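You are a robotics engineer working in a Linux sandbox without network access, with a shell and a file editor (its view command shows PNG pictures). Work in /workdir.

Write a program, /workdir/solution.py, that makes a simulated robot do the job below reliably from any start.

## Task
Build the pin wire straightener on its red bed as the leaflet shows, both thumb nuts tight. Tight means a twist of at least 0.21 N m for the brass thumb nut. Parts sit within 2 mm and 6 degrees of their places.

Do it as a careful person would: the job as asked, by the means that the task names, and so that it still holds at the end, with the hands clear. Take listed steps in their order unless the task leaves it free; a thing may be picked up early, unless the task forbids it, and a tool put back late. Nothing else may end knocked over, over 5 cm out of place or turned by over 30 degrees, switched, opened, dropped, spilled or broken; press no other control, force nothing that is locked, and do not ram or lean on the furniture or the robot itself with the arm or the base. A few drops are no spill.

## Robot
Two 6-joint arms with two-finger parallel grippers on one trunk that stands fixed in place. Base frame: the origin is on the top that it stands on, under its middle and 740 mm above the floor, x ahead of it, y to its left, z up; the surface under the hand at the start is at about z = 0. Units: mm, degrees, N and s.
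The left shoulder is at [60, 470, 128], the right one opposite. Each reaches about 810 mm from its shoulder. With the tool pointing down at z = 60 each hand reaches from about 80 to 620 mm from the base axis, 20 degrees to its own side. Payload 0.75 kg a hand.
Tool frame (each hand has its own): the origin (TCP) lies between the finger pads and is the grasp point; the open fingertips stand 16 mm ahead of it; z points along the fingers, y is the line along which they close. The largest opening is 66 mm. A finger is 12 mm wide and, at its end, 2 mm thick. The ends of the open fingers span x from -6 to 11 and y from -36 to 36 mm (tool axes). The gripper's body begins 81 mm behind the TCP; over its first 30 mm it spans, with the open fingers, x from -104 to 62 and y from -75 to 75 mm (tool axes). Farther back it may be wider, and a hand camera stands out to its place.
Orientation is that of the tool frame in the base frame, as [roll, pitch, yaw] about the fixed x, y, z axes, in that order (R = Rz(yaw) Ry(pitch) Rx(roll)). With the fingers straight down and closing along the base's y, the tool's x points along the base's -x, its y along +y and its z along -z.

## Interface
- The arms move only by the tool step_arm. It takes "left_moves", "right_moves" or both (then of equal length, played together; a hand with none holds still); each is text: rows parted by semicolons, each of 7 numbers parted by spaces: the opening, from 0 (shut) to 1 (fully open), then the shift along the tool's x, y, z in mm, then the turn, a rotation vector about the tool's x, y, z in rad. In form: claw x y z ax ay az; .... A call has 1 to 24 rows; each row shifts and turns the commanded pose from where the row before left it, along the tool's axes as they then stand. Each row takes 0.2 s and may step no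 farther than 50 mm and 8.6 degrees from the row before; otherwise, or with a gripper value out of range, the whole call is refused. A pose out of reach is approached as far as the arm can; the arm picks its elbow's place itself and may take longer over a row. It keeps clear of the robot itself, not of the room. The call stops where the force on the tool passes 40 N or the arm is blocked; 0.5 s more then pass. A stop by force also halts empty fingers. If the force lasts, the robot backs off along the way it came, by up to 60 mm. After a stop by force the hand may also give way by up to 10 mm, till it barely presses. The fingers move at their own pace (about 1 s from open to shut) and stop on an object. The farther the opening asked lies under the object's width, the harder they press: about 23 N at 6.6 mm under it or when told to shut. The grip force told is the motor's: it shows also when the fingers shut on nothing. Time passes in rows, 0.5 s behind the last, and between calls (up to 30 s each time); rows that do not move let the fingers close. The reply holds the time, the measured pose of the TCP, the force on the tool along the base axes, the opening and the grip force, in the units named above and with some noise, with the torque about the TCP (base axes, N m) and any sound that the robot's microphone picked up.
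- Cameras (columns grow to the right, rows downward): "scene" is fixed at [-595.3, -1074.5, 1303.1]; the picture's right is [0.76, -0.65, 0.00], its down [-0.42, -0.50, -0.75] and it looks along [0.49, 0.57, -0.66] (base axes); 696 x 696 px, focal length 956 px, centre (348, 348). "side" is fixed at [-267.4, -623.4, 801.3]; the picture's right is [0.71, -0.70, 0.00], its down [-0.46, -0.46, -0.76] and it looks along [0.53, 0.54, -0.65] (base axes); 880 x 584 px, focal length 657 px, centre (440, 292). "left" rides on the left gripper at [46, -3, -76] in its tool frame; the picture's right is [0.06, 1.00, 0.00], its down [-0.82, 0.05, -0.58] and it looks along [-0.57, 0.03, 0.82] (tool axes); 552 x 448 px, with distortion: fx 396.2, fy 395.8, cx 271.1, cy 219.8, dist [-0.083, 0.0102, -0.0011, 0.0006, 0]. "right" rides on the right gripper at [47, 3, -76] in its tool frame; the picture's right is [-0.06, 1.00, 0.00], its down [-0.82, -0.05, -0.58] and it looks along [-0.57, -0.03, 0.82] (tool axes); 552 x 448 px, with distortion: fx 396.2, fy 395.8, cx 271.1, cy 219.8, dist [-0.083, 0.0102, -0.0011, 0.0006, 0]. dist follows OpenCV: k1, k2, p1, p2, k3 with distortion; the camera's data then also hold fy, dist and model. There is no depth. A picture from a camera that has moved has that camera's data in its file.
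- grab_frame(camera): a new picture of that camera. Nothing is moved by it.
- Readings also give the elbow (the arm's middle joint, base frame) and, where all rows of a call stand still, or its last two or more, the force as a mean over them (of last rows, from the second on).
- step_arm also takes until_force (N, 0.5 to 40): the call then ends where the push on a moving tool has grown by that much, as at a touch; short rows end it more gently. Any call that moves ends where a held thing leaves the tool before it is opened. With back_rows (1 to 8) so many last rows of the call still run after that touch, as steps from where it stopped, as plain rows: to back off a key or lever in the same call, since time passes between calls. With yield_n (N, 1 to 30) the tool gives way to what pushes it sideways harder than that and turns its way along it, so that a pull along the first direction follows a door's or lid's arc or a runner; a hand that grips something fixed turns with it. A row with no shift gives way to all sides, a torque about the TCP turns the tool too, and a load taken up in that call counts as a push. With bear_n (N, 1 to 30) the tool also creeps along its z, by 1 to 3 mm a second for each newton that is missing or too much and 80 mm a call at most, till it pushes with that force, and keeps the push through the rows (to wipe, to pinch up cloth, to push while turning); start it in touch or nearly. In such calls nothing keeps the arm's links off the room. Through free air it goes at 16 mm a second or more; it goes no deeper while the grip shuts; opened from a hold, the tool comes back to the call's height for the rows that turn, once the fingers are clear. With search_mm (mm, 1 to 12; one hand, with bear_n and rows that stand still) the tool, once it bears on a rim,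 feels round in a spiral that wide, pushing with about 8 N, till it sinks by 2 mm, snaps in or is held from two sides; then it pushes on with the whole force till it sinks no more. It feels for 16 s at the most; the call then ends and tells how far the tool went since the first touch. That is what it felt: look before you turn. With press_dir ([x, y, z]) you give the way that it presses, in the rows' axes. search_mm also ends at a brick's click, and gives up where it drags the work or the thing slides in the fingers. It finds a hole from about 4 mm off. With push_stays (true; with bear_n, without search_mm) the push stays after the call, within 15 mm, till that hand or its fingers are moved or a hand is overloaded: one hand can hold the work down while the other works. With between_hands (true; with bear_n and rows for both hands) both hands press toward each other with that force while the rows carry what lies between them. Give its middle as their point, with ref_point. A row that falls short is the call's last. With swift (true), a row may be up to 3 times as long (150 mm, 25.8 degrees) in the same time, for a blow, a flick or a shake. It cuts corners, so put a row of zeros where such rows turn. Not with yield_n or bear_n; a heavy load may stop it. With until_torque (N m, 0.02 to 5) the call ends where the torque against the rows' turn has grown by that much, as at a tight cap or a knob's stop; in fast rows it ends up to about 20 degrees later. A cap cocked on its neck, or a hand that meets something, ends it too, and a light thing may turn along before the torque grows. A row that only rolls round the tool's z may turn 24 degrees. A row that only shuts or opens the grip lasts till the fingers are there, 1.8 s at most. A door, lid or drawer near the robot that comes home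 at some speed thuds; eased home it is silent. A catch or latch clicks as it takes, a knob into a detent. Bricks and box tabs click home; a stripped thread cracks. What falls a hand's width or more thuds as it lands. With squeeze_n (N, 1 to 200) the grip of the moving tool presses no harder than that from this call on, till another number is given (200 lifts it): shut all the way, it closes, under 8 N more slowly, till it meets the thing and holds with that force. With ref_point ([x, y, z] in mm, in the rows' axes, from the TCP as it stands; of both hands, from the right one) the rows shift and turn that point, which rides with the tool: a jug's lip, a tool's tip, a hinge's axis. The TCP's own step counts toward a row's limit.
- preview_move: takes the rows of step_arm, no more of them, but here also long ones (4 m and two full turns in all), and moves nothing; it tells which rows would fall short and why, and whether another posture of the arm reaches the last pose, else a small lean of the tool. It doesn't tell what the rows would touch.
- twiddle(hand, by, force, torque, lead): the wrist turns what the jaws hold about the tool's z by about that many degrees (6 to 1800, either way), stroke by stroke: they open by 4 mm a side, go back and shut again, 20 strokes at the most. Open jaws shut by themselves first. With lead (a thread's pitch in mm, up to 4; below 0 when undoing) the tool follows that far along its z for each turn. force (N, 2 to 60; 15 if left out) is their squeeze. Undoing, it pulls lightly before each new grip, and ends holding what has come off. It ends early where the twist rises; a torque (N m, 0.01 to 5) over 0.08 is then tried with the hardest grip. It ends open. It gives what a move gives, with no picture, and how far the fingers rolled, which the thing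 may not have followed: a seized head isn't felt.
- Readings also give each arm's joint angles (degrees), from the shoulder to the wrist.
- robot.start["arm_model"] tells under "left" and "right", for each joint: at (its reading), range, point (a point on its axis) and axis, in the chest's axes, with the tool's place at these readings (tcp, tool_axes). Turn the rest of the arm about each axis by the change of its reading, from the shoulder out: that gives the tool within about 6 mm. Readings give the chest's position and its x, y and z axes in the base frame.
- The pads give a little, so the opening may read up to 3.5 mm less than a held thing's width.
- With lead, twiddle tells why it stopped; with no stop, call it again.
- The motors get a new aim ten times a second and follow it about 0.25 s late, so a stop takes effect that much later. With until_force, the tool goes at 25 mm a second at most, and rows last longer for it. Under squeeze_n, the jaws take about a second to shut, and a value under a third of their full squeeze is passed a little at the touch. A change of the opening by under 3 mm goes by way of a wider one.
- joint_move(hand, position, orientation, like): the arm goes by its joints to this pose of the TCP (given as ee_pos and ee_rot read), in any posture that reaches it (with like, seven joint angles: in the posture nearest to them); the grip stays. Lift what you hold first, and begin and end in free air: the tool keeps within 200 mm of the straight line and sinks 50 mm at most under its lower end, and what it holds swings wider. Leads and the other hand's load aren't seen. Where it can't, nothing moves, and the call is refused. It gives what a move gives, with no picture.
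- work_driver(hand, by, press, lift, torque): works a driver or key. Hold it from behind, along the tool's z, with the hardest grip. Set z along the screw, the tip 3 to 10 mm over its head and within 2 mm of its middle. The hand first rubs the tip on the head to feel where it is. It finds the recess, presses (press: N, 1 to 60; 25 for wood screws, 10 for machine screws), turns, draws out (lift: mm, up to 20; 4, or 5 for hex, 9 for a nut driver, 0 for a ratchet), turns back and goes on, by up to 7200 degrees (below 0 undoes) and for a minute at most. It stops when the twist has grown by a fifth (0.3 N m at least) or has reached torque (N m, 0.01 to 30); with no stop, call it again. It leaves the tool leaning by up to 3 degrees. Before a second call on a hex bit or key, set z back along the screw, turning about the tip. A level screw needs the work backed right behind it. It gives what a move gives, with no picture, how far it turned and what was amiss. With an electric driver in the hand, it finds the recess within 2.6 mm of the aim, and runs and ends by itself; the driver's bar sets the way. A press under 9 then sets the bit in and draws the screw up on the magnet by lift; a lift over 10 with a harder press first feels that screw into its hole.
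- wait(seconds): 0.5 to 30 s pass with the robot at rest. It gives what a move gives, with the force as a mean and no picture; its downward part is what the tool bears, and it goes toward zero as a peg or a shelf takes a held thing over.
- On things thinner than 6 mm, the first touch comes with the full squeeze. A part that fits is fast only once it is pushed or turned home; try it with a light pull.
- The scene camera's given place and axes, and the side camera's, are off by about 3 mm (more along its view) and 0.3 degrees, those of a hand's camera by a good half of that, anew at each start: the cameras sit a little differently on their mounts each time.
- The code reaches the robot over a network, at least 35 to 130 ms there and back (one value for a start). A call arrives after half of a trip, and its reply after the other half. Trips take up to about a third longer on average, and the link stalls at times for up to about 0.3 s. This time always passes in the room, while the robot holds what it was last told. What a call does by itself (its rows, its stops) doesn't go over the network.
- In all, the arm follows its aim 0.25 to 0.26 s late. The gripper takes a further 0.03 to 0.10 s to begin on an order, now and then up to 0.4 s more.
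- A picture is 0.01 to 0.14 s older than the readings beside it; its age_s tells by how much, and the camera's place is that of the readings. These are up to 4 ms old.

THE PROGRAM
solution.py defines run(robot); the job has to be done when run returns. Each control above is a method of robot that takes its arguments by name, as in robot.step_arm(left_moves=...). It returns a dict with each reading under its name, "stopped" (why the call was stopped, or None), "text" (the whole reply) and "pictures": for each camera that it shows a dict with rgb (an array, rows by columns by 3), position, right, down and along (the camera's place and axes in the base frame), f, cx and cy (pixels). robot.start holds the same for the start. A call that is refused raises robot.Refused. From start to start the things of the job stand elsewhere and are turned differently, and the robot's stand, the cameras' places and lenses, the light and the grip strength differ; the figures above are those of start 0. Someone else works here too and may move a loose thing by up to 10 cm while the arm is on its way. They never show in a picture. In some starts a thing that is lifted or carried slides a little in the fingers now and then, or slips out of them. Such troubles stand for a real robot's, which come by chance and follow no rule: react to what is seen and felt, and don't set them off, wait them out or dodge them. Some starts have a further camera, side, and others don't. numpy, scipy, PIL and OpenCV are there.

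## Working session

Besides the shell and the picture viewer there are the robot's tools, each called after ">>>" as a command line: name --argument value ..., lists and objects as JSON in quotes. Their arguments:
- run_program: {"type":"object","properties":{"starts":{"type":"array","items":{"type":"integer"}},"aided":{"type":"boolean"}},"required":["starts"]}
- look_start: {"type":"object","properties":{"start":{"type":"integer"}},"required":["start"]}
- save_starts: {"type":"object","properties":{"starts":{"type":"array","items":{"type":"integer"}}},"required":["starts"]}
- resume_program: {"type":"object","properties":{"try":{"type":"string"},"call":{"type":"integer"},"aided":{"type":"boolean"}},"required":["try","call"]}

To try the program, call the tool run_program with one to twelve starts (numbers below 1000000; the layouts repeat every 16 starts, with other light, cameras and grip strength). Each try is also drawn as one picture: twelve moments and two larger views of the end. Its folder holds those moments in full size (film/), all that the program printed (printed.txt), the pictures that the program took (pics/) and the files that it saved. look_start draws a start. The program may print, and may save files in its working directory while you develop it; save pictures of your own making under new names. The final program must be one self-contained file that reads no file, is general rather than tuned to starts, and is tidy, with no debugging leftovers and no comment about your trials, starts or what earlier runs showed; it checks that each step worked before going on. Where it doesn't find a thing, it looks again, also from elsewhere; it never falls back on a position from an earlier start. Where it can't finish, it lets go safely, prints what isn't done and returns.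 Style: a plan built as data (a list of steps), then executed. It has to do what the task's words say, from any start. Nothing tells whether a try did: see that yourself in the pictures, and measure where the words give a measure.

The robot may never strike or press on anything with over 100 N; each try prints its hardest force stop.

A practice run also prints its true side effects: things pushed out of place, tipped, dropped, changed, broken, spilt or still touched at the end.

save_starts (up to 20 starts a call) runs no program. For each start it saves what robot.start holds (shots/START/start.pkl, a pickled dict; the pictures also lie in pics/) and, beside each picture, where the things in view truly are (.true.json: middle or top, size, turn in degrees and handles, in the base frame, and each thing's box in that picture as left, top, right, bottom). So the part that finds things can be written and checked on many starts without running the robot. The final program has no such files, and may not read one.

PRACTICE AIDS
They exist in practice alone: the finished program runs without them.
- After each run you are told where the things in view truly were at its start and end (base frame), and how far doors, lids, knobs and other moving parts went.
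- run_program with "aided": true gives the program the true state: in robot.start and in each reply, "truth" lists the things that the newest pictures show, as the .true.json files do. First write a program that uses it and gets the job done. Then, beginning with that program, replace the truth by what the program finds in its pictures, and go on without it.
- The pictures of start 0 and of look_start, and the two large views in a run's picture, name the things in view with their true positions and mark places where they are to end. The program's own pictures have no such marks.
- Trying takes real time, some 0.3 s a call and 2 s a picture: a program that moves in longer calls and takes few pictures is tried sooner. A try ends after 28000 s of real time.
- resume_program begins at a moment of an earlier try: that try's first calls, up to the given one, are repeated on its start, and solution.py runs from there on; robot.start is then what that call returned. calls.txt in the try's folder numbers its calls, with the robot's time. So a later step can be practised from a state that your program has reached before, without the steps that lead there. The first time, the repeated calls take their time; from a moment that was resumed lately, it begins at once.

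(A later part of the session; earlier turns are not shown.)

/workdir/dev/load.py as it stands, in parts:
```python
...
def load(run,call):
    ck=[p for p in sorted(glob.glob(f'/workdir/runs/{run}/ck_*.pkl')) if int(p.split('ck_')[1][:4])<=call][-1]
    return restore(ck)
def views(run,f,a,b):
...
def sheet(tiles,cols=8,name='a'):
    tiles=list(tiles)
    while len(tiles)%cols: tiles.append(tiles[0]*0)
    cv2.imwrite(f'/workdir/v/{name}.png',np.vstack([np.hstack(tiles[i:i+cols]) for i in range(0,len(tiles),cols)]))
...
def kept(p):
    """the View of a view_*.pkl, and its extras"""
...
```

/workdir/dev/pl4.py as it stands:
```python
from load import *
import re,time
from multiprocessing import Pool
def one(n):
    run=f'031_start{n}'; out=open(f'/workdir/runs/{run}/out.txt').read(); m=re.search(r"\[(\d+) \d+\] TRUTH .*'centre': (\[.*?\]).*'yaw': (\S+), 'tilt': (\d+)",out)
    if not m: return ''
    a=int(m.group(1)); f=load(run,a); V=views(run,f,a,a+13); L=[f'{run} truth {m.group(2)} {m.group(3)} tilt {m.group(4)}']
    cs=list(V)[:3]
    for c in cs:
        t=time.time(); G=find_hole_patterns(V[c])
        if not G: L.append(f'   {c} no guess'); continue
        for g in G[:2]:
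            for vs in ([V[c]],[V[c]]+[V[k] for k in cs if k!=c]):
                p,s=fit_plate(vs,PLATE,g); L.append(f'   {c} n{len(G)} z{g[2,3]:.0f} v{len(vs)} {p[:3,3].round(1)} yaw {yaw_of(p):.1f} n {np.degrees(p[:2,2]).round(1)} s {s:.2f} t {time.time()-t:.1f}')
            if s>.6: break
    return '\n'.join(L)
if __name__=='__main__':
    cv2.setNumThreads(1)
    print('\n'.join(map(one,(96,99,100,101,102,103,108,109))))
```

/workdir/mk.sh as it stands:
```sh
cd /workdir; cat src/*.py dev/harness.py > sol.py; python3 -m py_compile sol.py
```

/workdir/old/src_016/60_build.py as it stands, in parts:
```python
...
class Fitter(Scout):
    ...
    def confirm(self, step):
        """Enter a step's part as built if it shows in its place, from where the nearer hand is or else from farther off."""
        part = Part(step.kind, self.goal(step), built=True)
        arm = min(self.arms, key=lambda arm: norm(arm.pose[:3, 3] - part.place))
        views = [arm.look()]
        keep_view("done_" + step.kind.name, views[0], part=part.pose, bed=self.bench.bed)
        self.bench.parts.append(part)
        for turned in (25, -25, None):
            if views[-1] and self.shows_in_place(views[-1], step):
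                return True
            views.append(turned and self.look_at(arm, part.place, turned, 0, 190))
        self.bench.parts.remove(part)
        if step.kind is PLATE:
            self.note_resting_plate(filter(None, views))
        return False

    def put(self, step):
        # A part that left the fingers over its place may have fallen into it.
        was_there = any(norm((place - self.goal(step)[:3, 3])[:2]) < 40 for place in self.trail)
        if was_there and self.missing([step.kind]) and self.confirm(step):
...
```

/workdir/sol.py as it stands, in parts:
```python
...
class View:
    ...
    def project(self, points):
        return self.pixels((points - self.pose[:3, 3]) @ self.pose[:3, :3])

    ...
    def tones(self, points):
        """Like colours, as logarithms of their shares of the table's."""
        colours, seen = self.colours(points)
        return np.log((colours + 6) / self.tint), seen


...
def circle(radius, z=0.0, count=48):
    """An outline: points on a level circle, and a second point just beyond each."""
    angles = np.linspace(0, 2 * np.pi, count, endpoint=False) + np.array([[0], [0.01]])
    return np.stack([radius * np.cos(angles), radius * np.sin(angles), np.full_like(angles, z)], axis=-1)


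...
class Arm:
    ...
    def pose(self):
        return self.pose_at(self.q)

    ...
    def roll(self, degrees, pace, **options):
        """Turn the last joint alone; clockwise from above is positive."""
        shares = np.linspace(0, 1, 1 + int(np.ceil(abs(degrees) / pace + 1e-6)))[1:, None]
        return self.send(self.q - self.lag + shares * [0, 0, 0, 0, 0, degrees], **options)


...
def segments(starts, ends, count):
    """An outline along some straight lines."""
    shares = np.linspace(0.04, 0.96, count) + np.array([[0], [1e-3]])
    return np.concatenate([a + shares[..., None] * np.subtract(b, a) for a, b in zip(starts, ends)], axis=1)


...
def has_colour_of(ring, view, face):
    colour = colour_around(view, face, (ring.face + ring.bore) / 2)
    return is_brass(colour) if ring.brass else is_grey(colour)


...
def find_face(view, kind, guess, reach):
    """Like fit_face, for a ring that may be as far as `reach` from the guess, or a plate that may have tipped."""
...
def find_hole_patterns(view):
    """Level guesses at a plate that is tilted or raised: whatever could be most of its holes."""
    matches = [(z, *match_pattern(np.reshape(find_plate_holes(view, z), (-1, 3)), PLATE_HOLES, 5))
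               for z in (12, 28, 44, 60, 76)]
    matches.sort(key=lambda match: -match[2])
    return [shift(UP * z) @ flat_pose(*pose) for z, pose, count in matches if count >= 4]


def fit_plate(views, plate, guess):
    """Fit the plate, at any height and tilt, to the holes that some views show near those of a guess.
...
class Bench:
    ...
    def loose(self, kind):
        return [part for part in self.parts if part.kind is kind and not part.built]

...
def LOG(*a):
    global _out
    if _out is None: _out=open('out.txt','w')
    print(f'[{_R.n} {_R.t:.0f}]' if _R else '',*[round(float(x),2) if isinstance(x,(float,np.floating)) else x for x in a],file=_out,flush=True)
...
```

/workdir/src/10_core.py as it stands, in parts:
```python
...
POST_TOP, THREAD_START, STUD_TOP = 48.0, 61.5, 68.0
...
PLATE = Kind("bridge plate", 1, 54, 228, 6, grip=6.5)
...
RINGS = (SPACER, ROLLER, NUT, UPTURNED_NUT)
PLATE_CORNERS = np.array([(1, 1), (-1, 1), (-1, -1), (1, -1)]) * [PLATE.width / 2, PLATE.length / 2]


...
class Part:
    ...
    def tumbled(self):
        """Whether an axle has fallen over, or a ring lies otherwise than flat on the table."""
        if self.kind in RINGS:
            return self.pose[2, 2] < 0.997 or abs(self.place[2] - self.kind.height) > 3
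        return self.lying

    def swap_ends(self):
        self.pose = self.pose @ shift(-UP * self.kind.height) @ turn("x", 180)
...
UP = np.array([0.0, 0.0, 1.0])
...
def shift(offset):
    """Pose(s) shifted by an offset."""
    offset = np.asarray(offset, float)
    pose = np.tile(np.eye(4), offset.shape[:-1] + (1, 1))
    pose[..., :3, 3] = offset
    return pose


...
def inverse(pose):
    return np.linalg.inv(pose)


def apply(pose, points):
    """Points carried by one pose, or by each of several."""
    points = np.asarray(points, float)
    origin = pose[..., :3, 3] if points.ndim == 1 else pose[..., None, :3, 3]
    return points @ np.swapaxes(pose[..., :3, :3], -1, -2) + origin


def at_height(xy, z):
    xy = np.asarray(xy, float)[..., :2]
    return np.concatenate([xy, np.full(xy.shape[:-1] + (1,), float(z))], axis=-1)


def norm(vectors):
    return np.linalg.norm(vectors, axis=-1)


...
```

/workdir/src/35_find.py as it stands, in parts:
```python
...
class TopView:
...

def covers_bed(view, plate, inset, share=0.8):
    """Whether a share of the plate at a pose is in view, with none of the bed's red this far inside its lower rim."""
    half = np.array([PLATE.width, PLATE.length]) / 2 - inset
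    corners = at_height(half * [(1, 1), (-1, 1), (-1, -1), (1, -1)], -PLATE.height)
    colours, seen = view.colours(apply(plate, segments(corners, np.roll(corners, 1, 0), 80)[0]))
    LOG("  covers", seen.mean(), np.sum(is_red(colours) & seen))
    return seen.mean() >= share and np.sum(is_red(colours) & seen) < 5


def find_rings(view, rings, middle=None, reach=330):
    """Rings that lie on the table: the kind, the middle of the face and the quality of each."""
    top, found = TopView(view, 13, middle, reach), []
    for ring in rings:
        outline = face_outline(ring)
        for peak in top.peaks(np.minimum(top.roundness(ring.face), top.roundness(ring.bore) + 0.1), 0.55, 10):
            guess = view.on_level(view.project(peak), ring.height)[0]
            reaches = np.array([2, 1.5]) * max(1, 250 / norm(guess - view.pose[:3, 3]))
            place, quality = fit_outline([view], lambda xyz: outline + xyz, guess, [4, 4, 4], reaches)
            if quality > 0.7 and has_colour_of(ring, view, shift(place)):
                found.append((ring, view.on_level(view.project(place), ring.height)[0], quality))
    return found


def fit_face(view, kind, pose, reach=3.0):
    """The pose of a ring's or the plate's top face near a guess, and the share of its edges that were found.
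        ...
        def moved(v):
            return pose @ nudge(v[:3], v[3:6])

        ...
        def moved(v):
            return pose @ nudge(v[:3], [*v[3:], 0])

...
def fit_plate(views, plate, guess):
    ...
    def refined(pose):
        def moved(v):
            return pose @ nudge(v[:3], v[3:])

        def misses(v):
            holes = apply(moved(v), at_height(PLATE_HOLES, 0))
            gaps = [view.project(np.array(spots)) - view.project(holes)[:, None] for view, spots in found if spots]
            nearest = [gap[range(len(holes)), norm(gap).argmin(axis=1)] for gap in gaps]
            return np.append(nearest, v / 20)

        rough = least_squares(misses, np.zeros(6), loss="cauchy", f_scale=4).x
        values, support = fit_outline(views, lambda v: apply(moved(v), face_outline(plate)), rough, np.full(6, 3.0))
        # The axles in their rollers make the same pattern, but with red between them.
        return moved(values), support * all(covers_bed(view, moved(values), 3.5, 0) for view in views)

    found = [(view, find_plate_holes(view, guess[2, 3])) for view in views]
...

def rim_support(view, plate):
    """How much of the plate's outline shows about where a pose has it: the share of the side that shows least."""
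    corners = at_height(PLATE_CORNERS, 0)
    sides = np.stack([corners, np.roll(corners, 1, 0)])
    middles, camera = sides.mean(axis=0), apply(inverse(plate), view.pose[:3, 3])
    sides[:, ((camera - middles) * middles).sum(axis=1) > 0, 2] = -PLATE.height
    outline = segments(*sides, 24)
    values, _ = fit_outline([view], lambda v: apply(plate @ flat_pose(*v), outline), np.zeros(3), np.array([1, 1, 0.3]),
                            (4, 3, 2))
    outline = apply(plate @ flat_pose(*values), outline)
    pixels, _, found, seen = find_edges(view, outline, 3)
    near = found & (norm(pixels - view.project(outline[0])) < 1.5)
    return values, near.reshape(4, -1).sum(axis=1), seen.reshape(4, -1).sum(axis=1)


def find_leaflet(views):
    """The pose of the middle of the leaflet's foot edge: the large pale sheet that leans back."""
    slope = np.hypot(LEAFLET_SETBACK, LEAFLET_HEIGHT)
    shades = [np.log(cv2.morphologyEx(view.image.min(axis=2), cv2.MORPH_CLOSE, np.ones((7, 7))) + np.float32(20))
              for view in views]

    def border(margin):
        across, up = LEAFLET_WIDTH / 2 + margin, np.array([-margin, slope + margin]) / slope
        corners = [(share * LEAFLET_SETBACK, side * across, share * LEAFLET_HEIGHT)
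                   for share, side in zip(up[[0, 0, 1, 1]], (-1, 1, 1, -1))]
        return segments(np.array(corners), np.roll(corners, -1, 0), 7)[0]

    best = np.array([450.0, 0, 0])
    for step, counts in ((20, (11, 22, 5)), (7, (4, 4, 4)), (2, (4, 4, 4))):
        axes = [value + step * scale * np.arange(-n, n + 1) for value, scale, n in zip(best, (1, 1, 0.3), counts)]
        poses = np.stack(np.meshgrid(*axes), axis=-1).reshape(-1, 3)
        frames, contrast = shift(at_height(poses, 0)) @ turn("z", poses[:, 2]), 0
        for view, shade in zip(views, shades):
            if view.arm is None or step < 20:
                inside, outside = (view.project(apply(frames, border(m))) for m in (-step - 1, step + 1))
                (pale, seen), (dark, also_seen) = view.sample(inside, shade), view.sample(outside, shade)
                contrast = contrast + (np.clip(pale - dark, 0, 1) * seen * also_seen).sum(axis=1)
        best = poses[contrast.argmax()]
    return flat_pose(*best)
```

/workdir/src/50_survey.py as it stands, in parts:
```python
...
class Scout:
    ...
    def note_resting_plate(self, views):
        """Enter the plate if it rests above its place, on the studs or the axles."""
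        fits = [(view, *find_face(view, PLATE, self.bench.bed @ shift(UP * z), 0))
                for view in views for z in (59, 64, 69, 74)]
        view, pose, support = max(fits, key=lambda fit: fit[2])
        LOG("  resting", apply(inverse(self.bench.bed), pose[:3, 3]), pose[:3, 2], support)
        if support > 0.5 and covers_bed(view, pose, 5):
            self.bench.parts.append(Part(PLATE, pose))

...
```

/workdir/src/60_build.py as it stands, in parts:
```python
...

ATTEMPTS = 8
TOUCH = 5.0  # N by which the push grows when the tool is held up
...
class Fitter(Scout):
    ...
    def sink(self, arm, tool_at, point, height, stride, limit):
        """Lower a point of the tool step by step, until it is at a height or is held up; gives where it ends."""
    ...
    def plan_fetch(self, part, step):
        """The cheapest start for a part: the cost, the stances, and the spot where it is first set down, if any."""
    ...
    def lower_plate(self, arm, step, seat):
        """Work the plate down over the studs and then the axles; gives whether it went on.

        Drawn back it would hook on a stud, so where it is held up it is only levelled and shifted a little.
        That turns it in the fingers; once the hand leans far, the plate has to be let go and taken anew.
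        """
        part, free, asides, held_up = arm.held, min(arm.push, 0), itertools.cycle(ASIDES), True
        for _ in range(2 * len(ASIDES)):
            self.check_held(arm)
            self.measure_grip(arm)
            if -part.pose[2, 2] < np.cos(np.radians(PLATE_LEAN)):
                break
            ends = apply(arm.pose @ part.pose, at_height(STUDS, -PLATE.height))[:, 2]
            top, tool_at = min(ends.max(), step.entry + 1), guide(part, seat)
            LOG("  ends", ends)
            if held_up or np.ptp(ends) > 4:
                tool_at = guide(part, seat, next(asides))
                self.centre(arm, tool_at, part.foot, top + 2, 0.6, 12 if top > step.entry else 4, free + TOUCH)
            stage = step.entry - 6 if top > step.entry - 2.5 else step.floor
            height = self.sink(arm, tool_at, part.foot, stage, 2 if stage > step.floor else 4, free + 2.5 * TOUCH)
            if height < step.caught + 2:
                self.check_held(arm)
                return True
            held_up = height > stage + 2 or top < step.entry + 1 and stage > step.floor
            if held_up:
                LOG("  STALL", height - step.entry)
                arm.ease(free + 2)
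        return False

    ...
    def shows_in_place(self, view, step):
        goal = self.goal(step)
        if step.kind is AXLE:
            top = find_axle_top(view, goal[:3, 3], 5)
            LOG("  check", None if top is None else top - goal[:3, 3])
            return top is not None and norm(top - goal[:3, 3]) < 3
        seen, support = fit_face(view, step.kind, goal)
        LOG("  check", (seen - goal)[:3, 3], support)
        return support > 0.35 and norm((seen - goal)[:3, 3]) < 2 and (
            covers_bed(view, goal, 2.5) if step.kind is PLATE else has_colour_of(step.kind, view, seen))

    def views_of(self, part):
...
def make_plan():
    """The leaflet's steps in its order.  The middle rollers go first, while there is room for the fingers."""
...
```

```bash
cd /workdir/dev && cat > pl10.py <<'EOF'
from load import *
tiles=[]
for p in ('032_start97/view_0803','031_start108/view_0209','032_start107/view_1002','032_start108/view_0776'):
    v,x=kept(glob.glob('/workdir/runs/'+p+'*')[0]); goal=x['bed']@shift(UP*54)
    t=cv2.resize(v.picture['rgb'][:190,:,::-1],None,fx=3,fy=3,interpolation=cv2.INTER_CUBIC); t=cv2.convertScaleAbs(t,alpha=1.6)
    c=at_height(PLATE_CORNERS,0)
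    for q in v.project(apply(goal,segments(c,np.roll(c,1,0),12)[0]))*3+1: cv2.circle(t,tuple(int(a) for a in q),1,(0,255,0),-1)
    tiles.append(cv2.resize(t,None,fx=.6,fy=.6,interpolation=cv2.INTER_AREA))
    pp,s=fit_plate([v],PLATE,x['bed']@shift(UP*64)); print(p,apply(inverse(x['bed']),pp[:3,3]),np.degrees(pp[:2,2]),s)
sheet(tiles,2)
EOF
python3 pl10.py; sed -n '/STEP put the thumb/,$p' ../runs/032_start97/out.txt | grep "STEP\|check\|  nut\|TROUBLE" | cut -c1-100
```

```text
032_start97/view_0803 [-4.26 -0.54 61.52] [0.9  1.41] 0.33783783783783783
031_start108/view_0209 [-0.28 -0.48 53.38] [ 0.03 -0.12] 0.8214285714285714
032_start107/view_1002 [-1.83 -1.59 59.52] [ 4.28 -2.93] 0.32142857142857145
032_start108/view_0776 [-1.94 -0.65 65.68] [ 4.34 -5.14] 0.7934272300469484
[803 909] STEP put the thumb nut at (0, -98) on the bed [ 227.06 -107.92   17.  ] 26.6 ('right', 40,
[835 945]   check [ 0.04 -0.04  0.  ] 0.95
[838 951]   nut 62.56 0.92 0.24
[849 965]   nut 60.92 0.82 0.49
[859 980]   nut 59.71 0.96 0.36
[866 992]   nut 58.51 0.98 0.36
[873 1004]   nut 57.63 0.99 0.5
[880 1016]   nut 56.35 0.96 0.49
[888 1028]   nut 55.21 0.98 0.45
[896 1041]   nut 54.32 0.98 0.3
[911 1059]   nut 54.48 0.91 0.1
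[912 1061] STEP put the thumb nut at (0, 98) on the bed [382.39  -6.53  17.  ] 13.35 ('left', 9, 300
[963 1115]   check [-0.42  0.36  0.  ] 0.9
[967 1122]   nut 62.28 0.86 0.6
[979 1136]   nut 60.97 0.84 0.51
[988 1149]   nut 60.5 0.89 0.4
[997 1163]   nut 59.13 0.73 0.53
[1005 1176]   nut 57.88 0.78 0.42
[1012 1188]   nut 56.62 0.85 0.34
[1020 1201]   nut 55.83 0.87 0.66
[1028 1213]   nut 54.69 0.79 0.45
[1053 1240]   nut 53.25 0.81 0.73
```

View /workdir/v/a.png

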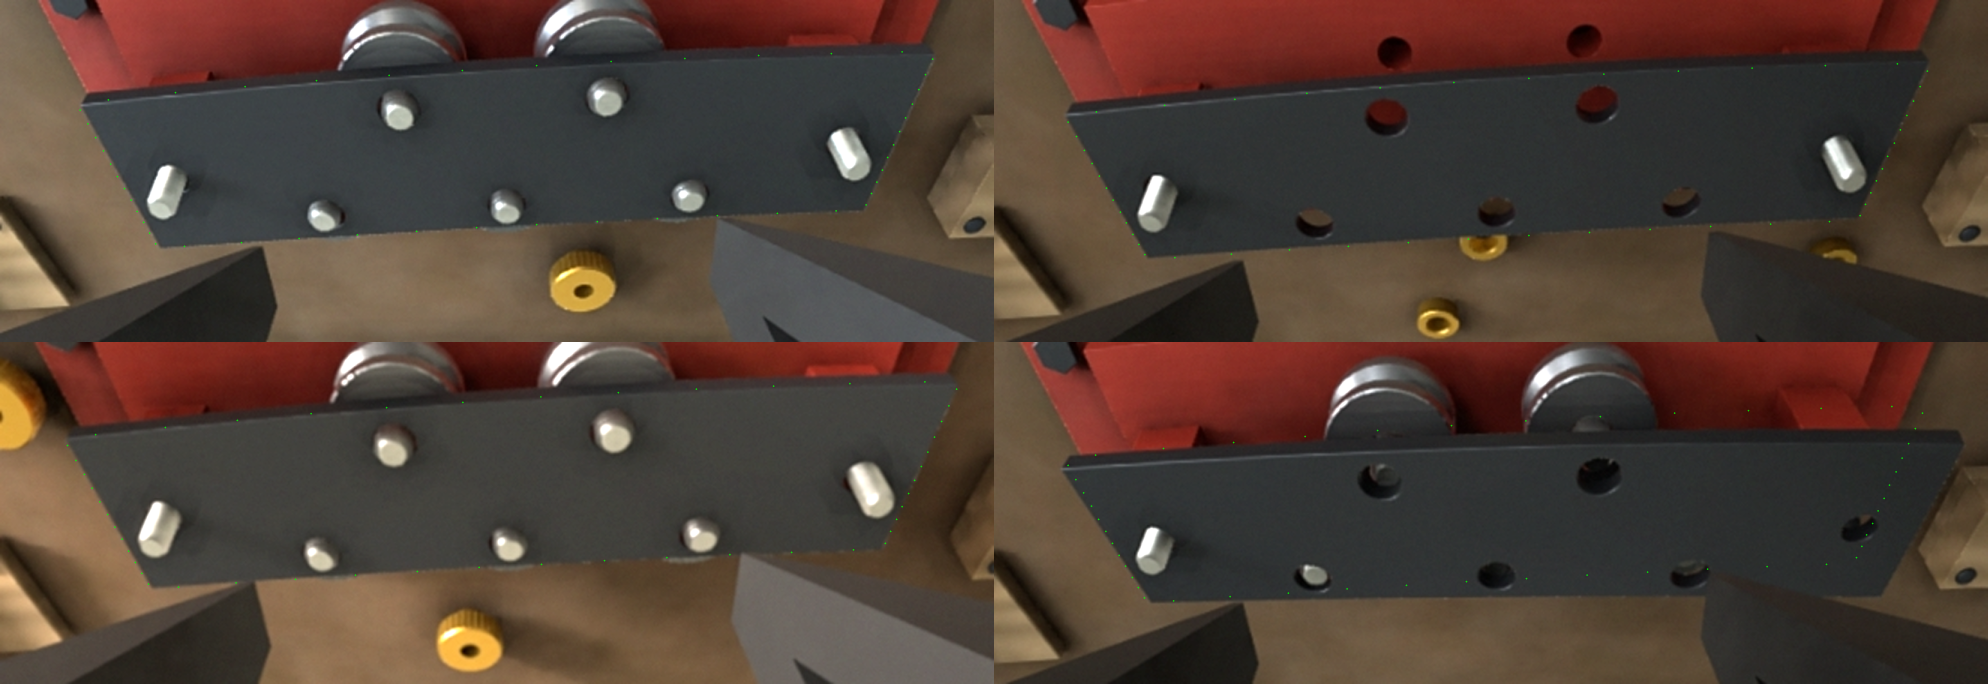

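```bash
cd /workdir && python3 - <<'EOF'
s=open('src/35_find.py').read()
a=s.index('def rim_support'); b=s.index('def find_leaflet')
s=s[:a]+s[b:]
a=s.index('def covers_bed'); b=s.index('def find_rings')
s=s[:a]+'''def rim_shown(views, plate):
    """The share of the plate's rim that some views show within 2.5 mm of where a pose has it."""
    def rim(view, margin):
        corners = at_height([(1, 1), (-1, 1), (-1, -1), (1, -1)] * (half + margin), 0)
        sides = np.stack([corners, np.roll(corners, 1, 0)])
        middles, camera = sides.mean(axis=0), apply(inverse(plate), view.pose[:3, 3])
        sides[:, ((camera - middles) * middles).sum(axis=1) > 0, 2] = -PLATE.height
        return apply(plate, segments(*sides, 24)[0])

    half, total, count = np.array([PLATE.width, PLATE.length]) / 2, 0, 0
    for view in views:
        (inner, seen), (outer, also_seen) = (view.tones(rim(view, margin)) for margin in (-2.5, 2.5))
        seen &= also_seen
        total += np.sum(seen & (np.minimum(inner @ PLATE.hue, (inner - outer) @ PLATE.hue) > 0.15))
        count += max(seen.sum(), 0.5 * len(seen))
    return total / count


'''+s[b:]
s=s.replace('''        # The axles in their rollers make the same pattern, but with red between them.
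        return moved(values), support * all(covers_bed(view, moved(values), 3.5, 0) for view in views)
''','''        # The axles in their rollers make the same pattern, but have no rim around them.
        return moved(values), (support + rim_shown(views, moved(values))) / 2
''')
open('src/35_find.py','w').write(s)
s=open('src/10_core.py').read()
s=s.replace('PLATE_CORNERS = np.array([(1, 1), (-1, 1), (-1, -1), (1, -1)]) * [PLATE.width / 2, PLATE.length / 2]\n','')
open('src/10_core.py','w').write(s)
EOF
./mk.sh; cat > dev/pl9.py <<'EOF'
from load import *
import time
for d in sorted(glob.glob('/workdir/runs/03[012]_start*'))[::-1]:
    P=sorted(glob.glob(d+'/view_*done_bridge*')); n=lambda p:int(p.split('view_')[1][:4])
    while P:
        Q=[p for p in P if n(p)-n(P[0])<12]; P=P[len(Q):]; K=[kept(p) for p in Q]; V=[k[0] for k in K]; bed=K[0][1]['bed']
        goal=bed@shift(UP*54)
        line=f"{d.split('/')[-1]} {n(Q[0])} h{fit_face(V[0],PLATE,goal)[1]:.2f} rim "+' '.join(f'{rim_shown([v],goal):.2f}' for v in V)
        if len(V)==3 and '032' in d:
            t=time.time(); p,s=fit_plate(V,PLATE,bed@shift(UP*64)); line+=f'    {apply(inverse(bed),p[:3,3]).round(1)} {np.degrees(p[:2,2]).round(1)} {s:.2f} rim {rim_shown(V,p):.2f}'
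        print(line)
EOF
cd dev && python3 pl9.py
```

```text
032_start99 847 h0.20 rim 0.34 0.28 0.41    [-1.7  0.7 64.3] [0.1 5.5] 0.83 rim 0.91
032_start99 859 h0.21 rim 0.36 0.28 0.41    [-1.6  0.6 64.2] [0.2 5.5] 0.82 rim 0.91
032_start99 924 h0.37 rim 0.93
032_start98 851 h0.16 rim 0.35 0.42 0.24    [ 2.5 -0.5 64. ] [ 0.2 -5.8] 0.87 rim 0.91
032_start98 969 h0.50 rim 0.95
032_start97 803 h0.51 rim 0.94
032_start96 875 h0.17 rim 0.35 0.44 0.28    [-1.4 -0.8 64.2] [ 0.4 -5.6] 0.81 rim 0.92
032_start96 1000 h0.48 rim 0.93
032_start109 820 h0.19 rim 0.40 0.33 0.45    [ 1.3  0.2 64.5] [0.2 5.6] 0.87 rim 0.92
032_start109 866 h0.43 rim 0.94
032_start108 776 h0.13 rim 0.35 0.45 0.27    [-2.  -0.7 65.7] [ 4.2 -5.1] 0.84 rim 0.92
032_start108 854 h0.45 rim 0.94
032_start107 885 h0.19 rim 0.37 0.26 0.41    [-1.   0.5 64.3] [0.2 5.4] 0.83 rim 0.95
032_start107 1002 h0.39 rim 0.94
032_start106 806 h0.15 rim 0.39 0.44 0.28    [ 1.9 -0.8 64.4] [ 0.1 -5.7] 0.84 rim 0.92
032_start106 871 h0.50 rim 0.94
032_start103 732 h0.38 rim 0.08 0.14 0.14    [  4.5 -57.2  53. ] [-7.1  0.5] 0.23 rim 0.13
032_start103 807 h0.20 rim 0.43 0.32 0.45    [-2.2 -0.1 64.8] [0.2 5.5] 0.85 rim 0.94
032_start103 850 h0.50 rim 0.94
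032_start102 968 h0.33 rim 0.03 0.11 0.13    [-1.2  0.6 57.5] [-0.1  2. ] 0.20 rim 0.08
032_start102 1082 h0.10 rim 0.34 0.35 0.29    [ 0.9 -0.8 66.3] [-11.5  -5.2] 0.83 rim 0.91
032_start101 771 h0.19 rim 0.36 0.27 0.46    [ 1.4  0.7 64.4] [0.3 5.7] 0.86 rim 0.92
032_start101 832 h0.55 rim 0.94
031_start97 172 h0.82 rim 1.00
031_start96 158 h0.20 rim 0.37 0.47 0.31
031_start96 238 h0.83 rim 0.98
031_start109 193 h0.18 rim 0.34 0.29 0.38
031_start109 241 h0.83 rim 1.00
031_start108 150 h0.21 rim 0.33 0.40 0.24
031_start108 209 h0.83 rim 1.00
031_start107 187 h0.82 rim 1.00
031_start106 149 h0.18 rim 0.32 0.42 0.30
031_start106 196 h0.81 rim 1.00
031_start103 174 h0.18 rim 0.36 0.30 0.39
031_start103 227 h0.84 rim 1.00
031_start102 221 h0.17 rim 0.32 0.40 0.23
031_start102 264 h0.82 rim 1.00
030_start159 811 h0.61 rim 0.81
030_start158 769 h0.70 rim 0.85
030_start157 897 h0.40 rim 0.48
030_start155 765 h0.64 rim 0.83
030_start153 913 h0.52 rim 0.65
030_start152 798 h0.64 rim 0.81
030_start151 831 h0.57 rim 0.77
030_start149 901 h0.64 rim 0.80
030_start148 1033 h0.36 rim 0.73
030_start146 863 h0.68 rim 0.76
030_start145 886 h0.41 rim 0.79
030_start144 744 h0.70 rim 0.78
```

```bash
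cd /workdir && python3 - <<'EOF'
def sub(path,a,b):
    s=open(path).read(); assert s.count(a)==1,(path,a,s.count(a)); open(path,'w').write(s.replace(a,b))
s=open('src/50_survey.py').read()
a=s.index('        fits = [(view, *find_face(view, PLATE, self.bench.bed'); b=s.index('            self.bench.parts.append(Part(PLATE, pose))')
s=s[:a]+'''        pose, support = fit_plate(views, PLATE, self.bench.bed @ shift(UP * ((POST_TOP + STUD_TOP) / 2 + PLATE.height)))
        LOG("  resting", apply(inverse(self.bench.bed), pose[:3, 3]), pose[:3, 2], support)
        if support > 0.6:
'''+s[b:]
open('src/50_survey.py','w').write(s)
sub('src/60_build.py','''        seen, support = fit_face(view, step.kind, goal)
        LOG("  check", (seen - goal)[:3, 3], support)
        return support > 0.35 and norm((seen - goal)[:3, 3]) < 2 and (
            covers_bed(view, goal, 2.5) if step.kind is PLATE else has_colour_of(step.kind, view, seen))
''','''        if step.kind is PLATE:
            LOG("  check", rim_shown([view], goal))
            return rim_shown([view], goal) > 0.72
        seen, support = fit_face(view, step.kind, goal)
        LOG("  check", (seen - goal)[:3, 3], support)
        return support > 0.35 and norm((seen - goal)[:3, 3]) < 2 and has_colour_of(step.kind, view, seen)
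''')
sub('src/60_build.py','''            stage = step.entry - 6 if top > step.entry - 2.5 else step.floor
            height = self.sink(arm, tool_at, part.foot, stage, 2 if stage > step.floor else 4, free + 2.5 * TOUCH)
''','''            # The last stage ends a little high, which keeps the fingertips off the rollers.
            entering = top > step.entry - 2.5
            stage = step.entry - 6 if entering else step.floor + 1.5
            height = self.sink(arm, tool_at, part.foot, stage, 2 if entering else 4, free + 2.5 * TOUCH)
''')
sub('src/60_build.py',"held_up = height > stage + 2 or top < step.entry + 1 and stage > step.floor","held_up = height > stage + 2 or entering and top < step.entry + 1")
sub('src/60_build.py',"ATTEMPTS = 8","ATTEMPTS = 12")
sub('src/10_core.py','''        """Whether an axle has fallen over, or a ring lies otherwise than flat on the table."""''','''        """Whether an axle has fallen over, the plate leans steeply, or a ring isn't flat on the table."""''')
sub('src/10_core.py','''        return self.lying

''','''        return self.pose[2, 2] < 0.96 if self.kind is PLATE else self.lying

''')
EOF
grep -n "covers_bed\|is_red" src/*.py; ./mk.sh; cd dev; cat > pl11.py <<'EOF'
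from load import *
step=[s for s in make_plan() if s.kind is PLATE][0]
f=load('032_start102',999); p=f.bench.loose(PLATE)[0]; f.shunned=[]
cost,st,spot=f.plan_fetch(p,step); print(p.place,p.tumbled,cost,st and st[0].arm.hand,None if spot is None else spot[:2,3])
for run,a,b in (('032_start102',1089,1110),('032_start102',975,985),('032_start96',959,995),('032_start100',755,764)):
    f=load(run,a); V=views(run,f,a,b)
    for c,v in V.items():
        R=[fit_plate([v],PLATE,g) for g in find_hole_patterns(v)[:2]]
        print(run,c,[(apply(inverse(f.bench.bed),p[:3,3]).round(1),round(s,2)) for p,s in R])
EOF
python3 pl11.py | sed 's/np.float64//g;s/array//g'; python3 pl4.py | grep -v " v[23] "; python3 pl5.py | sed 's/np.float64//g;s/array//g' | sed -n 7p
```

```text
src/15_view.py:100:def is_red(colours):
src/15_view.py:109:    colours = np.vstack([colours[seen & ~is_red(colours)] + 1 for colours, seen in samples])
src/37_calib.py:9:        _, labels = cv2.connectedComponents((is_red(view.image) & (view.clear > 0)).astype(np.uint8))
src/37_calib.py:31:        if support > 0.8 and abs(radius - HOLE_RADIUS) < 1.1 and np.mean(is_red(paint) & seen) > 0.8:
[ 347.45 -105.11   16.  ] True 99.62643959438248 right [140. -80.]
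032_start102 1091 []
032_start102 1094 [(([ 1.7, 27.4, 68.5]), (0.59)), (([ 1.3, -0.5, 66.4]), (0.81))]
032_start102 1098 [(([ 0.9, -1.3, 66.6]), (0.91)), (([ 0.9, -1.2, 66.6]), (0.91))]
032_start102 1101 [(([ 0.9, -0.7, 66.1]), (0.86)), (([ 0.9, -0.6, 66.1]), (0.87))]
032_start102 1104 [(([ 1. , -1.1, 66.6]), (0.91)), (([ 1. , -1.1, 66.6]), (0.91))]
032_start102 1107 [(([ 0.8, -0.9, 66.1]), (0.87)), (([ 0.8, -0.9, 66. ]), (0.87))]
032_start102 1110 []
032_start102 977 [(([ 66.9, -65.4,  13.7]), (0.96)), (([ 67.1, -45.4,  74.8]), (0.3))]
032_start102 980 [(([ 66.5, -66.7,  14.9]), (0.91)), (([ 2.1, 25. , 52.9]), (0.22))]
032_start102 983 [(([ 66.9, -66.6,  16. ]), (0.88))]
032_start96 961 [(([  1.6, -26. ,  63.3]), (0.37)), (([  2.4, -23.8,  71.1]), (0.33))]
032_start96 965 []
032_start96 968 [(([-0.5, -1.1, 43.9]), (0.41)), (([ -0.5, -28.4,  57.7]), (0.46))]
032_start96 971 []
032_start96 974 [(([-0. ,  0.4, 54.4]), (0.65)), (([-0.2,  0.1, 55.2]), (0.64))]
032_start96 977 [(([-0.3, -2.2, 57.9]), (0.51)), (([-0.2, -2.2, 58.1]), (0.49))]
032_start96 980 []
032_start96 983 []
032_start96 987 []
032_start96 991 []
032_start96 994 []
032_start100 757 [(([  70.7, -104.8,   10.1]), (0.84)), (([  70.9, -105.5,   11.6]), (0.85))]
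032_start100 760 [(([  72.2, -105.4,   12.8]), (0.97))]
032_start100 763 [(([  71.9, -106.1,   12.5]), (0.94)), (([  71.9, -106.1,   12.5]), (0.94))]
031_start96 truth [352.0, -282.0, 21.0] -92.0 tilt 0
   114 n3 z12 v1 [ 355.3 -280.4   23.6] yaw -1.9 n [-0.2 -0.2] s 0.98 t 0.5
   118 n1 z28 v1 [ 355.4 -280.7   25.3] yaw -2.0 n [-0.6  0.3] s 0.94 t 0.6
031_start99 truth [409.0, -277.0, 20.0] -90.0 tilt 9
   131 n2 z12 v1 [ 414.2 -276.3   22.9] yaw -0.5 n [-0.2  8.5] s 0.92 t 0.6
   134 n3 z12 v1 [ 414.2 -276.5   23.6] yaw -0.7 n [0.4 8.7] s 0.94 t 0.6
   137 n2 z12 v1 [ 414.  -275.9   21.6] yaw -0.6 n [0.2 8.2] s 0.89 t 0.6
031_start100 truth [407.0, -203.0, 17.0] -90.0 tilt 7
   107 n2 z12 v1 [ 410.8 -206.9   19.1] yaw -0.5 n [0.8 7.1] s 0.86 t 0.5
   110 n3 z12 v1 [ 411.9 -207.1   19.6] yaw -0.5 n [0.3 7.1] s 0.94 t 0.5
   113 n2 z12 v1 [ 411.2 -206.4   17.1] yaw -0.3 n [0.3 6.5] s 0.87 t 0.6
031_start101 truth [340.0, -130.0, 17.0] -102.0 tilt 12
   116 n2 z12 v1 [ 333.5 -130.7   20.2] yaw -12.1 n [11.4 -2. ] s 0.92 t 0.6
   120 n2 z12 v1 [ 335.7 -127.     9.7] yaw -9.7 n [14.2 -6.8] s 0.71 t 0.6
   124 n3 z12 v1 [ 333.9 -130.5   19.9] yaw -12.1 n [11.3 -1.9] s 0.94 t 0.6
031_start102 truth [359.0, -218.0, 15.0] -91.0 tilt 6
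   129 n3 z12 v1 [ 361.7 -217.    14.2] yaw 0.1 n [-9.9  4.7] s 0.88 t 0.6
   133 n1 z12 v1 [ 361.7 -188.5   13.9] yaw 179.8 n [1.2 6.4] s 0.52 t 0.6
031_start103 truth [353.0, -186.0, 21.0] -90.0 tilt 0
   130 n3 z12 v1 [ 366.2 -186.9   24.2] yaw -0.4 n [ 0.  -0.5] s 0.94 t 0.5
   133 n1 z28 v1 [ 365.8 -185.5   21.8] yaw -0.6 n [ 0.2 -0.8] s 0.91 t 0.5
031_start108 truth [409.0, -257.0, 18.0] -90.0 tilt 7
   106 n3 z12 v1 [ 415.9 -253.4   19.1] yaw 0.0 n [0.4 6.6] s 0.94 t 0.6
   109 n2 z12 v1 [ 415.3 -253.3   20.5] yaw -0.1 n [0.2 7.2] s 0.98 t 0.5
   112 n1 z12 v1 [ 415.4 -253.2   19.7] yaw -0.2 n [-0.1  7.1] s 0.98 t 0.5
031_start109 truth [255.0, -34.0, 6.0] -91.0 tilt 6
   141 n2 z12 v1 [252.7 -30.7   7.3] yaw -0.9 n [-3.5  1. ] s 0.95 t 0.6
   144 n2 z12 v1 [252.3 -29.5   7.2] yaw -0.4 n [-5.4 -0.6] s 0.98 t 0.6
   147 n2 z12 v1 [251.5 -30.    7.8] yaw -0.3 n [-6.5  0.3] s 0.97 t 0.6
[(0, 0), (0, 0), (0, 0), (0, 0), (0, 0), (0, 0), (0, 0), (0, 0), (0, 0), (1, (0.19)), (0, 0), (0, 0), (0, 0), (0, 0), (0, 0), (0, 0), (0, 0), (0, 0), (0, 0), (0, 0), (0, 0), (0, 0), (0, 0), (0, 0), (1, (0.25)), (0, 0), (0, 0), (0, 0), (0, 0), (0, 0), (0, 0), (0, 0), (2, (0.26)), (0, 0), (0, 0), (0, 0), (0, 0), (1, (0.34)), (0, 0), (0, 0), (2, (0.34)), (0, 0), (0, 0), (0, 0), (0, 0), (0, 0), (0, 0), (0, 0)]
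```

```bash
cd /workdir && python3 - <<'EOF'
def sub(path,a,b):
    s=open(path).read(); assert s.count(a)==1,(path,a,s.count(a)); open(path,'w').write(s.replace(a,b))
sub('src/35_find.py',"(support + rim_shown(views, moved(values))) / 2","np.sqrt(support) * rim_shown(views, moved(values))")
EOF
./mk.sh; (cd dev; python3 pl9.py | grep "032.*\[" | cut -c1-110); python3 dev/strip.py && diff old/clean_028.py clean.py; grep -n "LOG\|keep_view\|TRACE\|checkpoint\|truth\|open(\|pickle\|sys\.\|traceback" clean.py; awk 'length>120' clean.py; python3 -m pyflakes clean.py 2>&1 | head; python3 -c "import clean; print(len(clean.make_plan()))"
```

```text
032_start99 847 h0.20 rim 0.34 0.28 0.41    [-1.7  0.7 64.3] [0.1 5.5] 0.78 rim 0.91
032_start99 859 h0.21 rim 0.36 0.28 0.41    [-1.6  0.6 64.2] [0.2 5.5] 0.78 rim 0.91
032_start98 851 h0.16 rim 0.35 0.42 0.24    [ 2.5 -0.5 64. ] [ 0.2 -5.8] 0.83 rim 0.91
032_start96 875 h0.17 rim 0.35 0.44 0.28    [-1.4 -0.8 64.2] [ 0.4 -5.6] 0.77 rim 0.92
032_start109 820 h0.19 rim 0.40 0.33 0.45    [ 1.3  0.2 64.5] [0.2 5.6] 0.83 rim 0.92
032_start108 776 h0.13 rim 0.35 0.45 0.27    [-2.  -0.7 65.7] [ 4.2 -5.1] 0.80 rim 0.92
032_start107 885 h0.19 rim 0.37 0.26 0.41    [-1.   0.5 64.3] [0.2 5.4] 0.81 rim 0.95
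032_start106 806 h0.15 rim 0.39 0.44 0.28    [ 1.9 -0.8 64.4] [ 0.1 -5.7] 0.80 rim 0.92
032_start103 732 h0.38 rim 0.08 0.14 0.14    [  4.5 -57.2  53. ] [-7.1  0.5] 0.07 rim 0.13
032_start103 807 h0.20 rim 0.43 0.32 0.45    [-2.2 -0.1 64.8] [0.2 5.5] 0.82 rim 0.94
032_start102 968 h0.33 rim 0.03 0.11 0.13    [-1.2  0.6 57.5] [-0.1  2. ] 0.04 rim 0.08
032_start102 1082 h0.10 rim 0.34 0.35 0.29    [ 0.9 -0.8 66.3] [-11.5  -5.2] 0.79 rim 0.91
032_start101 771 h0.19 rim 0.36 0.27 0.46    [ 1.4  0.7 64.4] [0.3 5.7] 0.82 rim 0.92
2235 lines; over 120: 0 max 120
unused top ['put', 'tighten']
90c90
<         """Whether an axle has fallen over, or a ring lies otherwise than flat on the table."""
---
>         """Whether an axle has fallen over, the plate leans steeply, or a ring isn't flat on the table."""
93c93
<         return self.lying
---
>         return self.pose[2, 2] < 0.96 if self.kind is PLATE else self.lying
654,660c654,674
< def has_colour_of(kind, view, face):
<     """Whether a face has its kind's colour.  The plate's has to hide the red bed."""
<     if kind is PLATE:
<         colours, seen = view.colours(apply(face, at_height(np.mgrid[-22:23:4, -105:106:5].reshape(2, -1).T, 0)))
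<         return np.sum(is_red(colours) & seen) < 0.08 * seen.sum()
<     colour = colour_around(view, face, (kind.face + kind.bore) / 2)
<     return is_brass(colour) if kind.brass else is_grey(colour)
---
> def has_colour_of(ring, view, face):
>     colour = colour_around(view, face, (ring.face + ring.bore) / 2)
>     return is_brass(colour) if ring.brass else is_grey(colour)
> 
> 
> def rim_shown(views, plate):
>     """The share of the plate's rim that some views show within 2.5 mm of where a pose has it."""
>     def rim(view, margin):
>         corners = at_height([(1, 1), (-1, 1), (-1, -1), (1, -1)] * (half + margin), 0)
>         sides = np.stack([corners, np.roll(corners, 1, 0)])
>         middles, camera = sides.mean(axis=0), apply(inverse(plate), view.pose[:3, 3])
>         sides[:, ((camera - middles) * middles).sum(axis=1) > 0, 2] = -PLATE.height
>         return apply(plate, segments(*sides, 24)[0])
> 
>     half, total, count = np.array([PLATE.width, PLATE.length]) / 2, 0, 0
>     for view in views:
>         (inner, seen), (outer, also_seen) = (view.tones(rim(view, margin)) for margin in (-2.5, 2.5))
>         seen &= also_seen
>         total += np.sum(seen & (np.minimum(inner @ PLATE.hue, (inner - outer) @ PLATE.hue) > 0.15))
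>         count += max(seen.sum(), 0.5 * len(seen))
>     return total / count
896a911,945
> def find_hole_patterns(view):
>     """Level guesses at a plate that is tilted or raised: whatever could be most of its holes."""
>     matches = [(z, *match_pattern(np.reshape(find_plate_holes(view, z), (-1, 3)), PLATE_HOLES, 5))
>                for z in (12, 28, 44, 60, 76)]
>     matches.sort(key=lambda match: -match[2])
>     return [shift(UP * z) @ flat_pose(*pose) for z, pose, count in matches if count >= 4]
> 
> 
> def fit_plate(views, plate, guess):
>     """Fit the plate, at any height and tilt, to the holes that some views show near those of a guess.
> 
>     Gives its pose and the share of its edges that were found.
>     """
>     def refined(pose):
>         def moved(v):
>             return pose @ nudge(v[:3], v[3:])
> 
>         def misses(v):
>             holes = apply(moved(v), at_height(PLATE_HOLES, 0))
>             gaps = [view.project(np.array(spots)) - view.project(holes)[:, None] for view, spots in found if spots]
>             nearest = [gap[range(len(holes)), norm(gap).argmin(axis=1)] for gap in gaps]
>             return np.append(nearest, v / 20)
> 
>         rough = least_squares(misses, np.zeros(6), loss="cauchy", f_scale=4).x
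>         values, support = fit_outline(views, lambda v: apply(moved(v), face_outline(plate)), rough, np.full(6, 3.0))
>         # The axles in their rollers make the same pattern, but have no rim around them.
>         return moved(values), np.sqrt(support) * rim_shown(views, moved(values))
> 
>     found = [(view, find_plate_holes(view, guess[2, 3])) for view in views]
>     # The zigzag of holes also fits itself a hole or two farther on.
>     steps = np.arange(-2, 3)
>     twins = guess @ shift(steps[:, None] * [0, HOLES[1, 1] - HOLES[0, 1], 0]) @ turn("z", 180 * steps)
>     return max(map(refined, twins), key=lambda fit: fit[1])
> 
> 
1249c1298
<     for spot in spots[room > 30]:
---
>     for spot in spots[room > (20 if kind is PLATE else 30)]:
1453a1503
>             # A ring seen from as far as the fixed cameras are may be placed two centimetres wrong.
1455c1505,1506
<                            and norm(part.place[:2] - place[:2]) < 0.42 * (part.kind.width + kind.width)]
---
>                            and norm(part.place[:2] - place[:2]) < 0.42 * (part.kind.width + kind.width)
>                            + 12 * (part.kind is kind and min(quality, part.quality) < 0.55)]
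1498,1500c1549,1552
<     def note_tilted(self, view, ring):
<         """Enter a ring that lies tilted or on top of something."""
<         found = self.borne_out(view, ring, find_bores(view, ring), fit_tilted)
---
>     def note_tilted(self, view, kind):
>         """Enter a ring or the plate that may lie tilted or on top of something."""
>         guesses, fit = (find_hole_patterns(view), fit_plate) if kind is PLATE else (find_bores(view, kind), fit_tilted)
>         found = self.borne_out(view, kind, guesses, fit)
1502c1554
<             self.bench.parts.append(Part(ring, found[1]))
---
>             self.bench.parts.append(Part(kind, found[1]))
1519c1571,1572
<         for note in (self.note_lying, self.note_standing) if kind is AXLE else (self.note_tilted, self.note_lying):
---
>         notes = {AXLE: [self.note_lying, self.note_standing], PLATE: [self.note_tilted]}
>         for note in notes.get(kind, [self.note_tilted, self.note_lying]):
1560,1563c1613,1614
<         fits = [(view, *find_face(view, PLATE, self.bench.bed @ shift(UP * z), 0))
<                 for view in views for z in (59, 64, 69, 74)]
<         view, pose, support = max(fits, key=lambda fit: fit[2])
<         if support > 0.5 and has_colour_of(PLATE, view, pose):
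---
>         pose, support = fit_plate(views, PLATE, self.bench.bed @ shift(UP * ((POST_TOP + STUD_TOP) / 2 + PLATE.height)))
>         if support > 0.6:
1575c1626
<         if self.missing([PLATE]):
---
>         if self.bench.stand is None and self.missing([PLATE]):
1615,1617c1666,1667
<             for kind in kinds:
<                 if trail is not None and kind is not PLATE:
<                     self.note_strays(view, kind)
---
>             for kind in kinds if trail is not None else []:
>                 self.note_strays(view, kind)
1660c1710
< ATTEMPTS = 8
---
> ATTEMPTS = 12
1664a1715
> PLATE_LEAN = 35.0  # the most at which the hand's camera stays clear of the plate and the studs
1939a1991
>         That turns it in the fingers; once the hand leans far, the plate has to be let go and taken anew.
1944a1997,1998
>             if -part.pose[2, 2] < np.cos(np.radians(PLATE_LEAN)):
>                 break
1950,1951c2004,2007
<             stage = step.entry - 6 if top > step.entry - 2.5 else step.floor
<             height = self.sink(arm, tool_at, part.foot, stage, 2 if stage > step.floor else 4, free + 2.5 * TOUCH)
---
>             # The last stage ends a little high, which keeps the fingertips off the rollers.
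>             entering = top > step.entry - 2.5
>             stage = step.entry - 6 if entering else step.floor + 1.5
>             height = self.sink(arm, tool_at, part.foot, stage, 2 if entering else 4, free + 2.5 * TOUCH)
1955c2011
<             held_up = height > stage + 2 or top < step.entry + 1 and stage > step.floor
---
>             held_up = height > stage + 2 or entering and top < step.entry + 1
2016a2073,2074
>         if step.kind is PLATE:
>             return rim_shown([view], goal) > 0.72
2020,2022c2078,2079
<     def confirm(self, step):
<         """Enter a step's part as built if it shows in its place, from where the nearer hand is or from elsewhere."""
<         part = Part(step.kind, self.goal(step), built=True)
---
>     def views_of(self, part):
>         """Views of a part on the bed by the nearer hand, one after another; None where it doesn't get there."""
2024c2081,2094
<         views = [arm.look()]
---
>         if part.kind is PLATE:
>             # Either end may have stayed high, and both show only from across the bed.
>             beyond = apply(part.pose, [45, 0, 0])
>             across = yaw_of(part.pose) - arm.heading_to(beyond)
>             if norm(arm.pose[:3, 3] - part.place) < LIFT:
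>                 arm.lift(LIFT)
>             yield from (self.look_at(arm, beyond, across + turned, 20, 240) for turned in (0, 12, -12))
>         else:
>             yield arm.look()
>             yield from (self.look_at(arm, part.place, turned, 0, 190) for turned in (25, -25))
> 
>     def confirm(self, step):
>         """Enter a step's part as built if it shows in its place.  Meanwhile the hands keep clear of that place."""
>         part, views = Part(step.kind, self.goal(step)), []
2026,2032c2096,2105
<         for turned in (25, -25, None):
<             if views[-1] and self.shows_in_place(views[-1], step):
<                 return True
<             views.append(turned and self.look_at(arm, part.place, turned, 0, 190))
<         self.bench.parts.remove(part)
<         if step.kind is PLATE:
<             self.note_resting_plate(filter(None, views))
---
>         try:
>             for view in filter(None, self.views_of(part)):
>                 if self.shows_in_place(view, step):
>                     self.bench.parts.append(replace(part, built=True))
>                     return True
>                 views.append(view)
>         finally:
>             self.bench.parts.remove(part)
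>         if step.kind is PLATE and views:
>             self.note_resting_plate(views)
python3.13: No module named pyflakes
20
```

```bash
cd /workdir && cp clean.py solution.py && cp clean.py old/clean_033.py && cp -r src old/src_033
```

```text
(no output)
```

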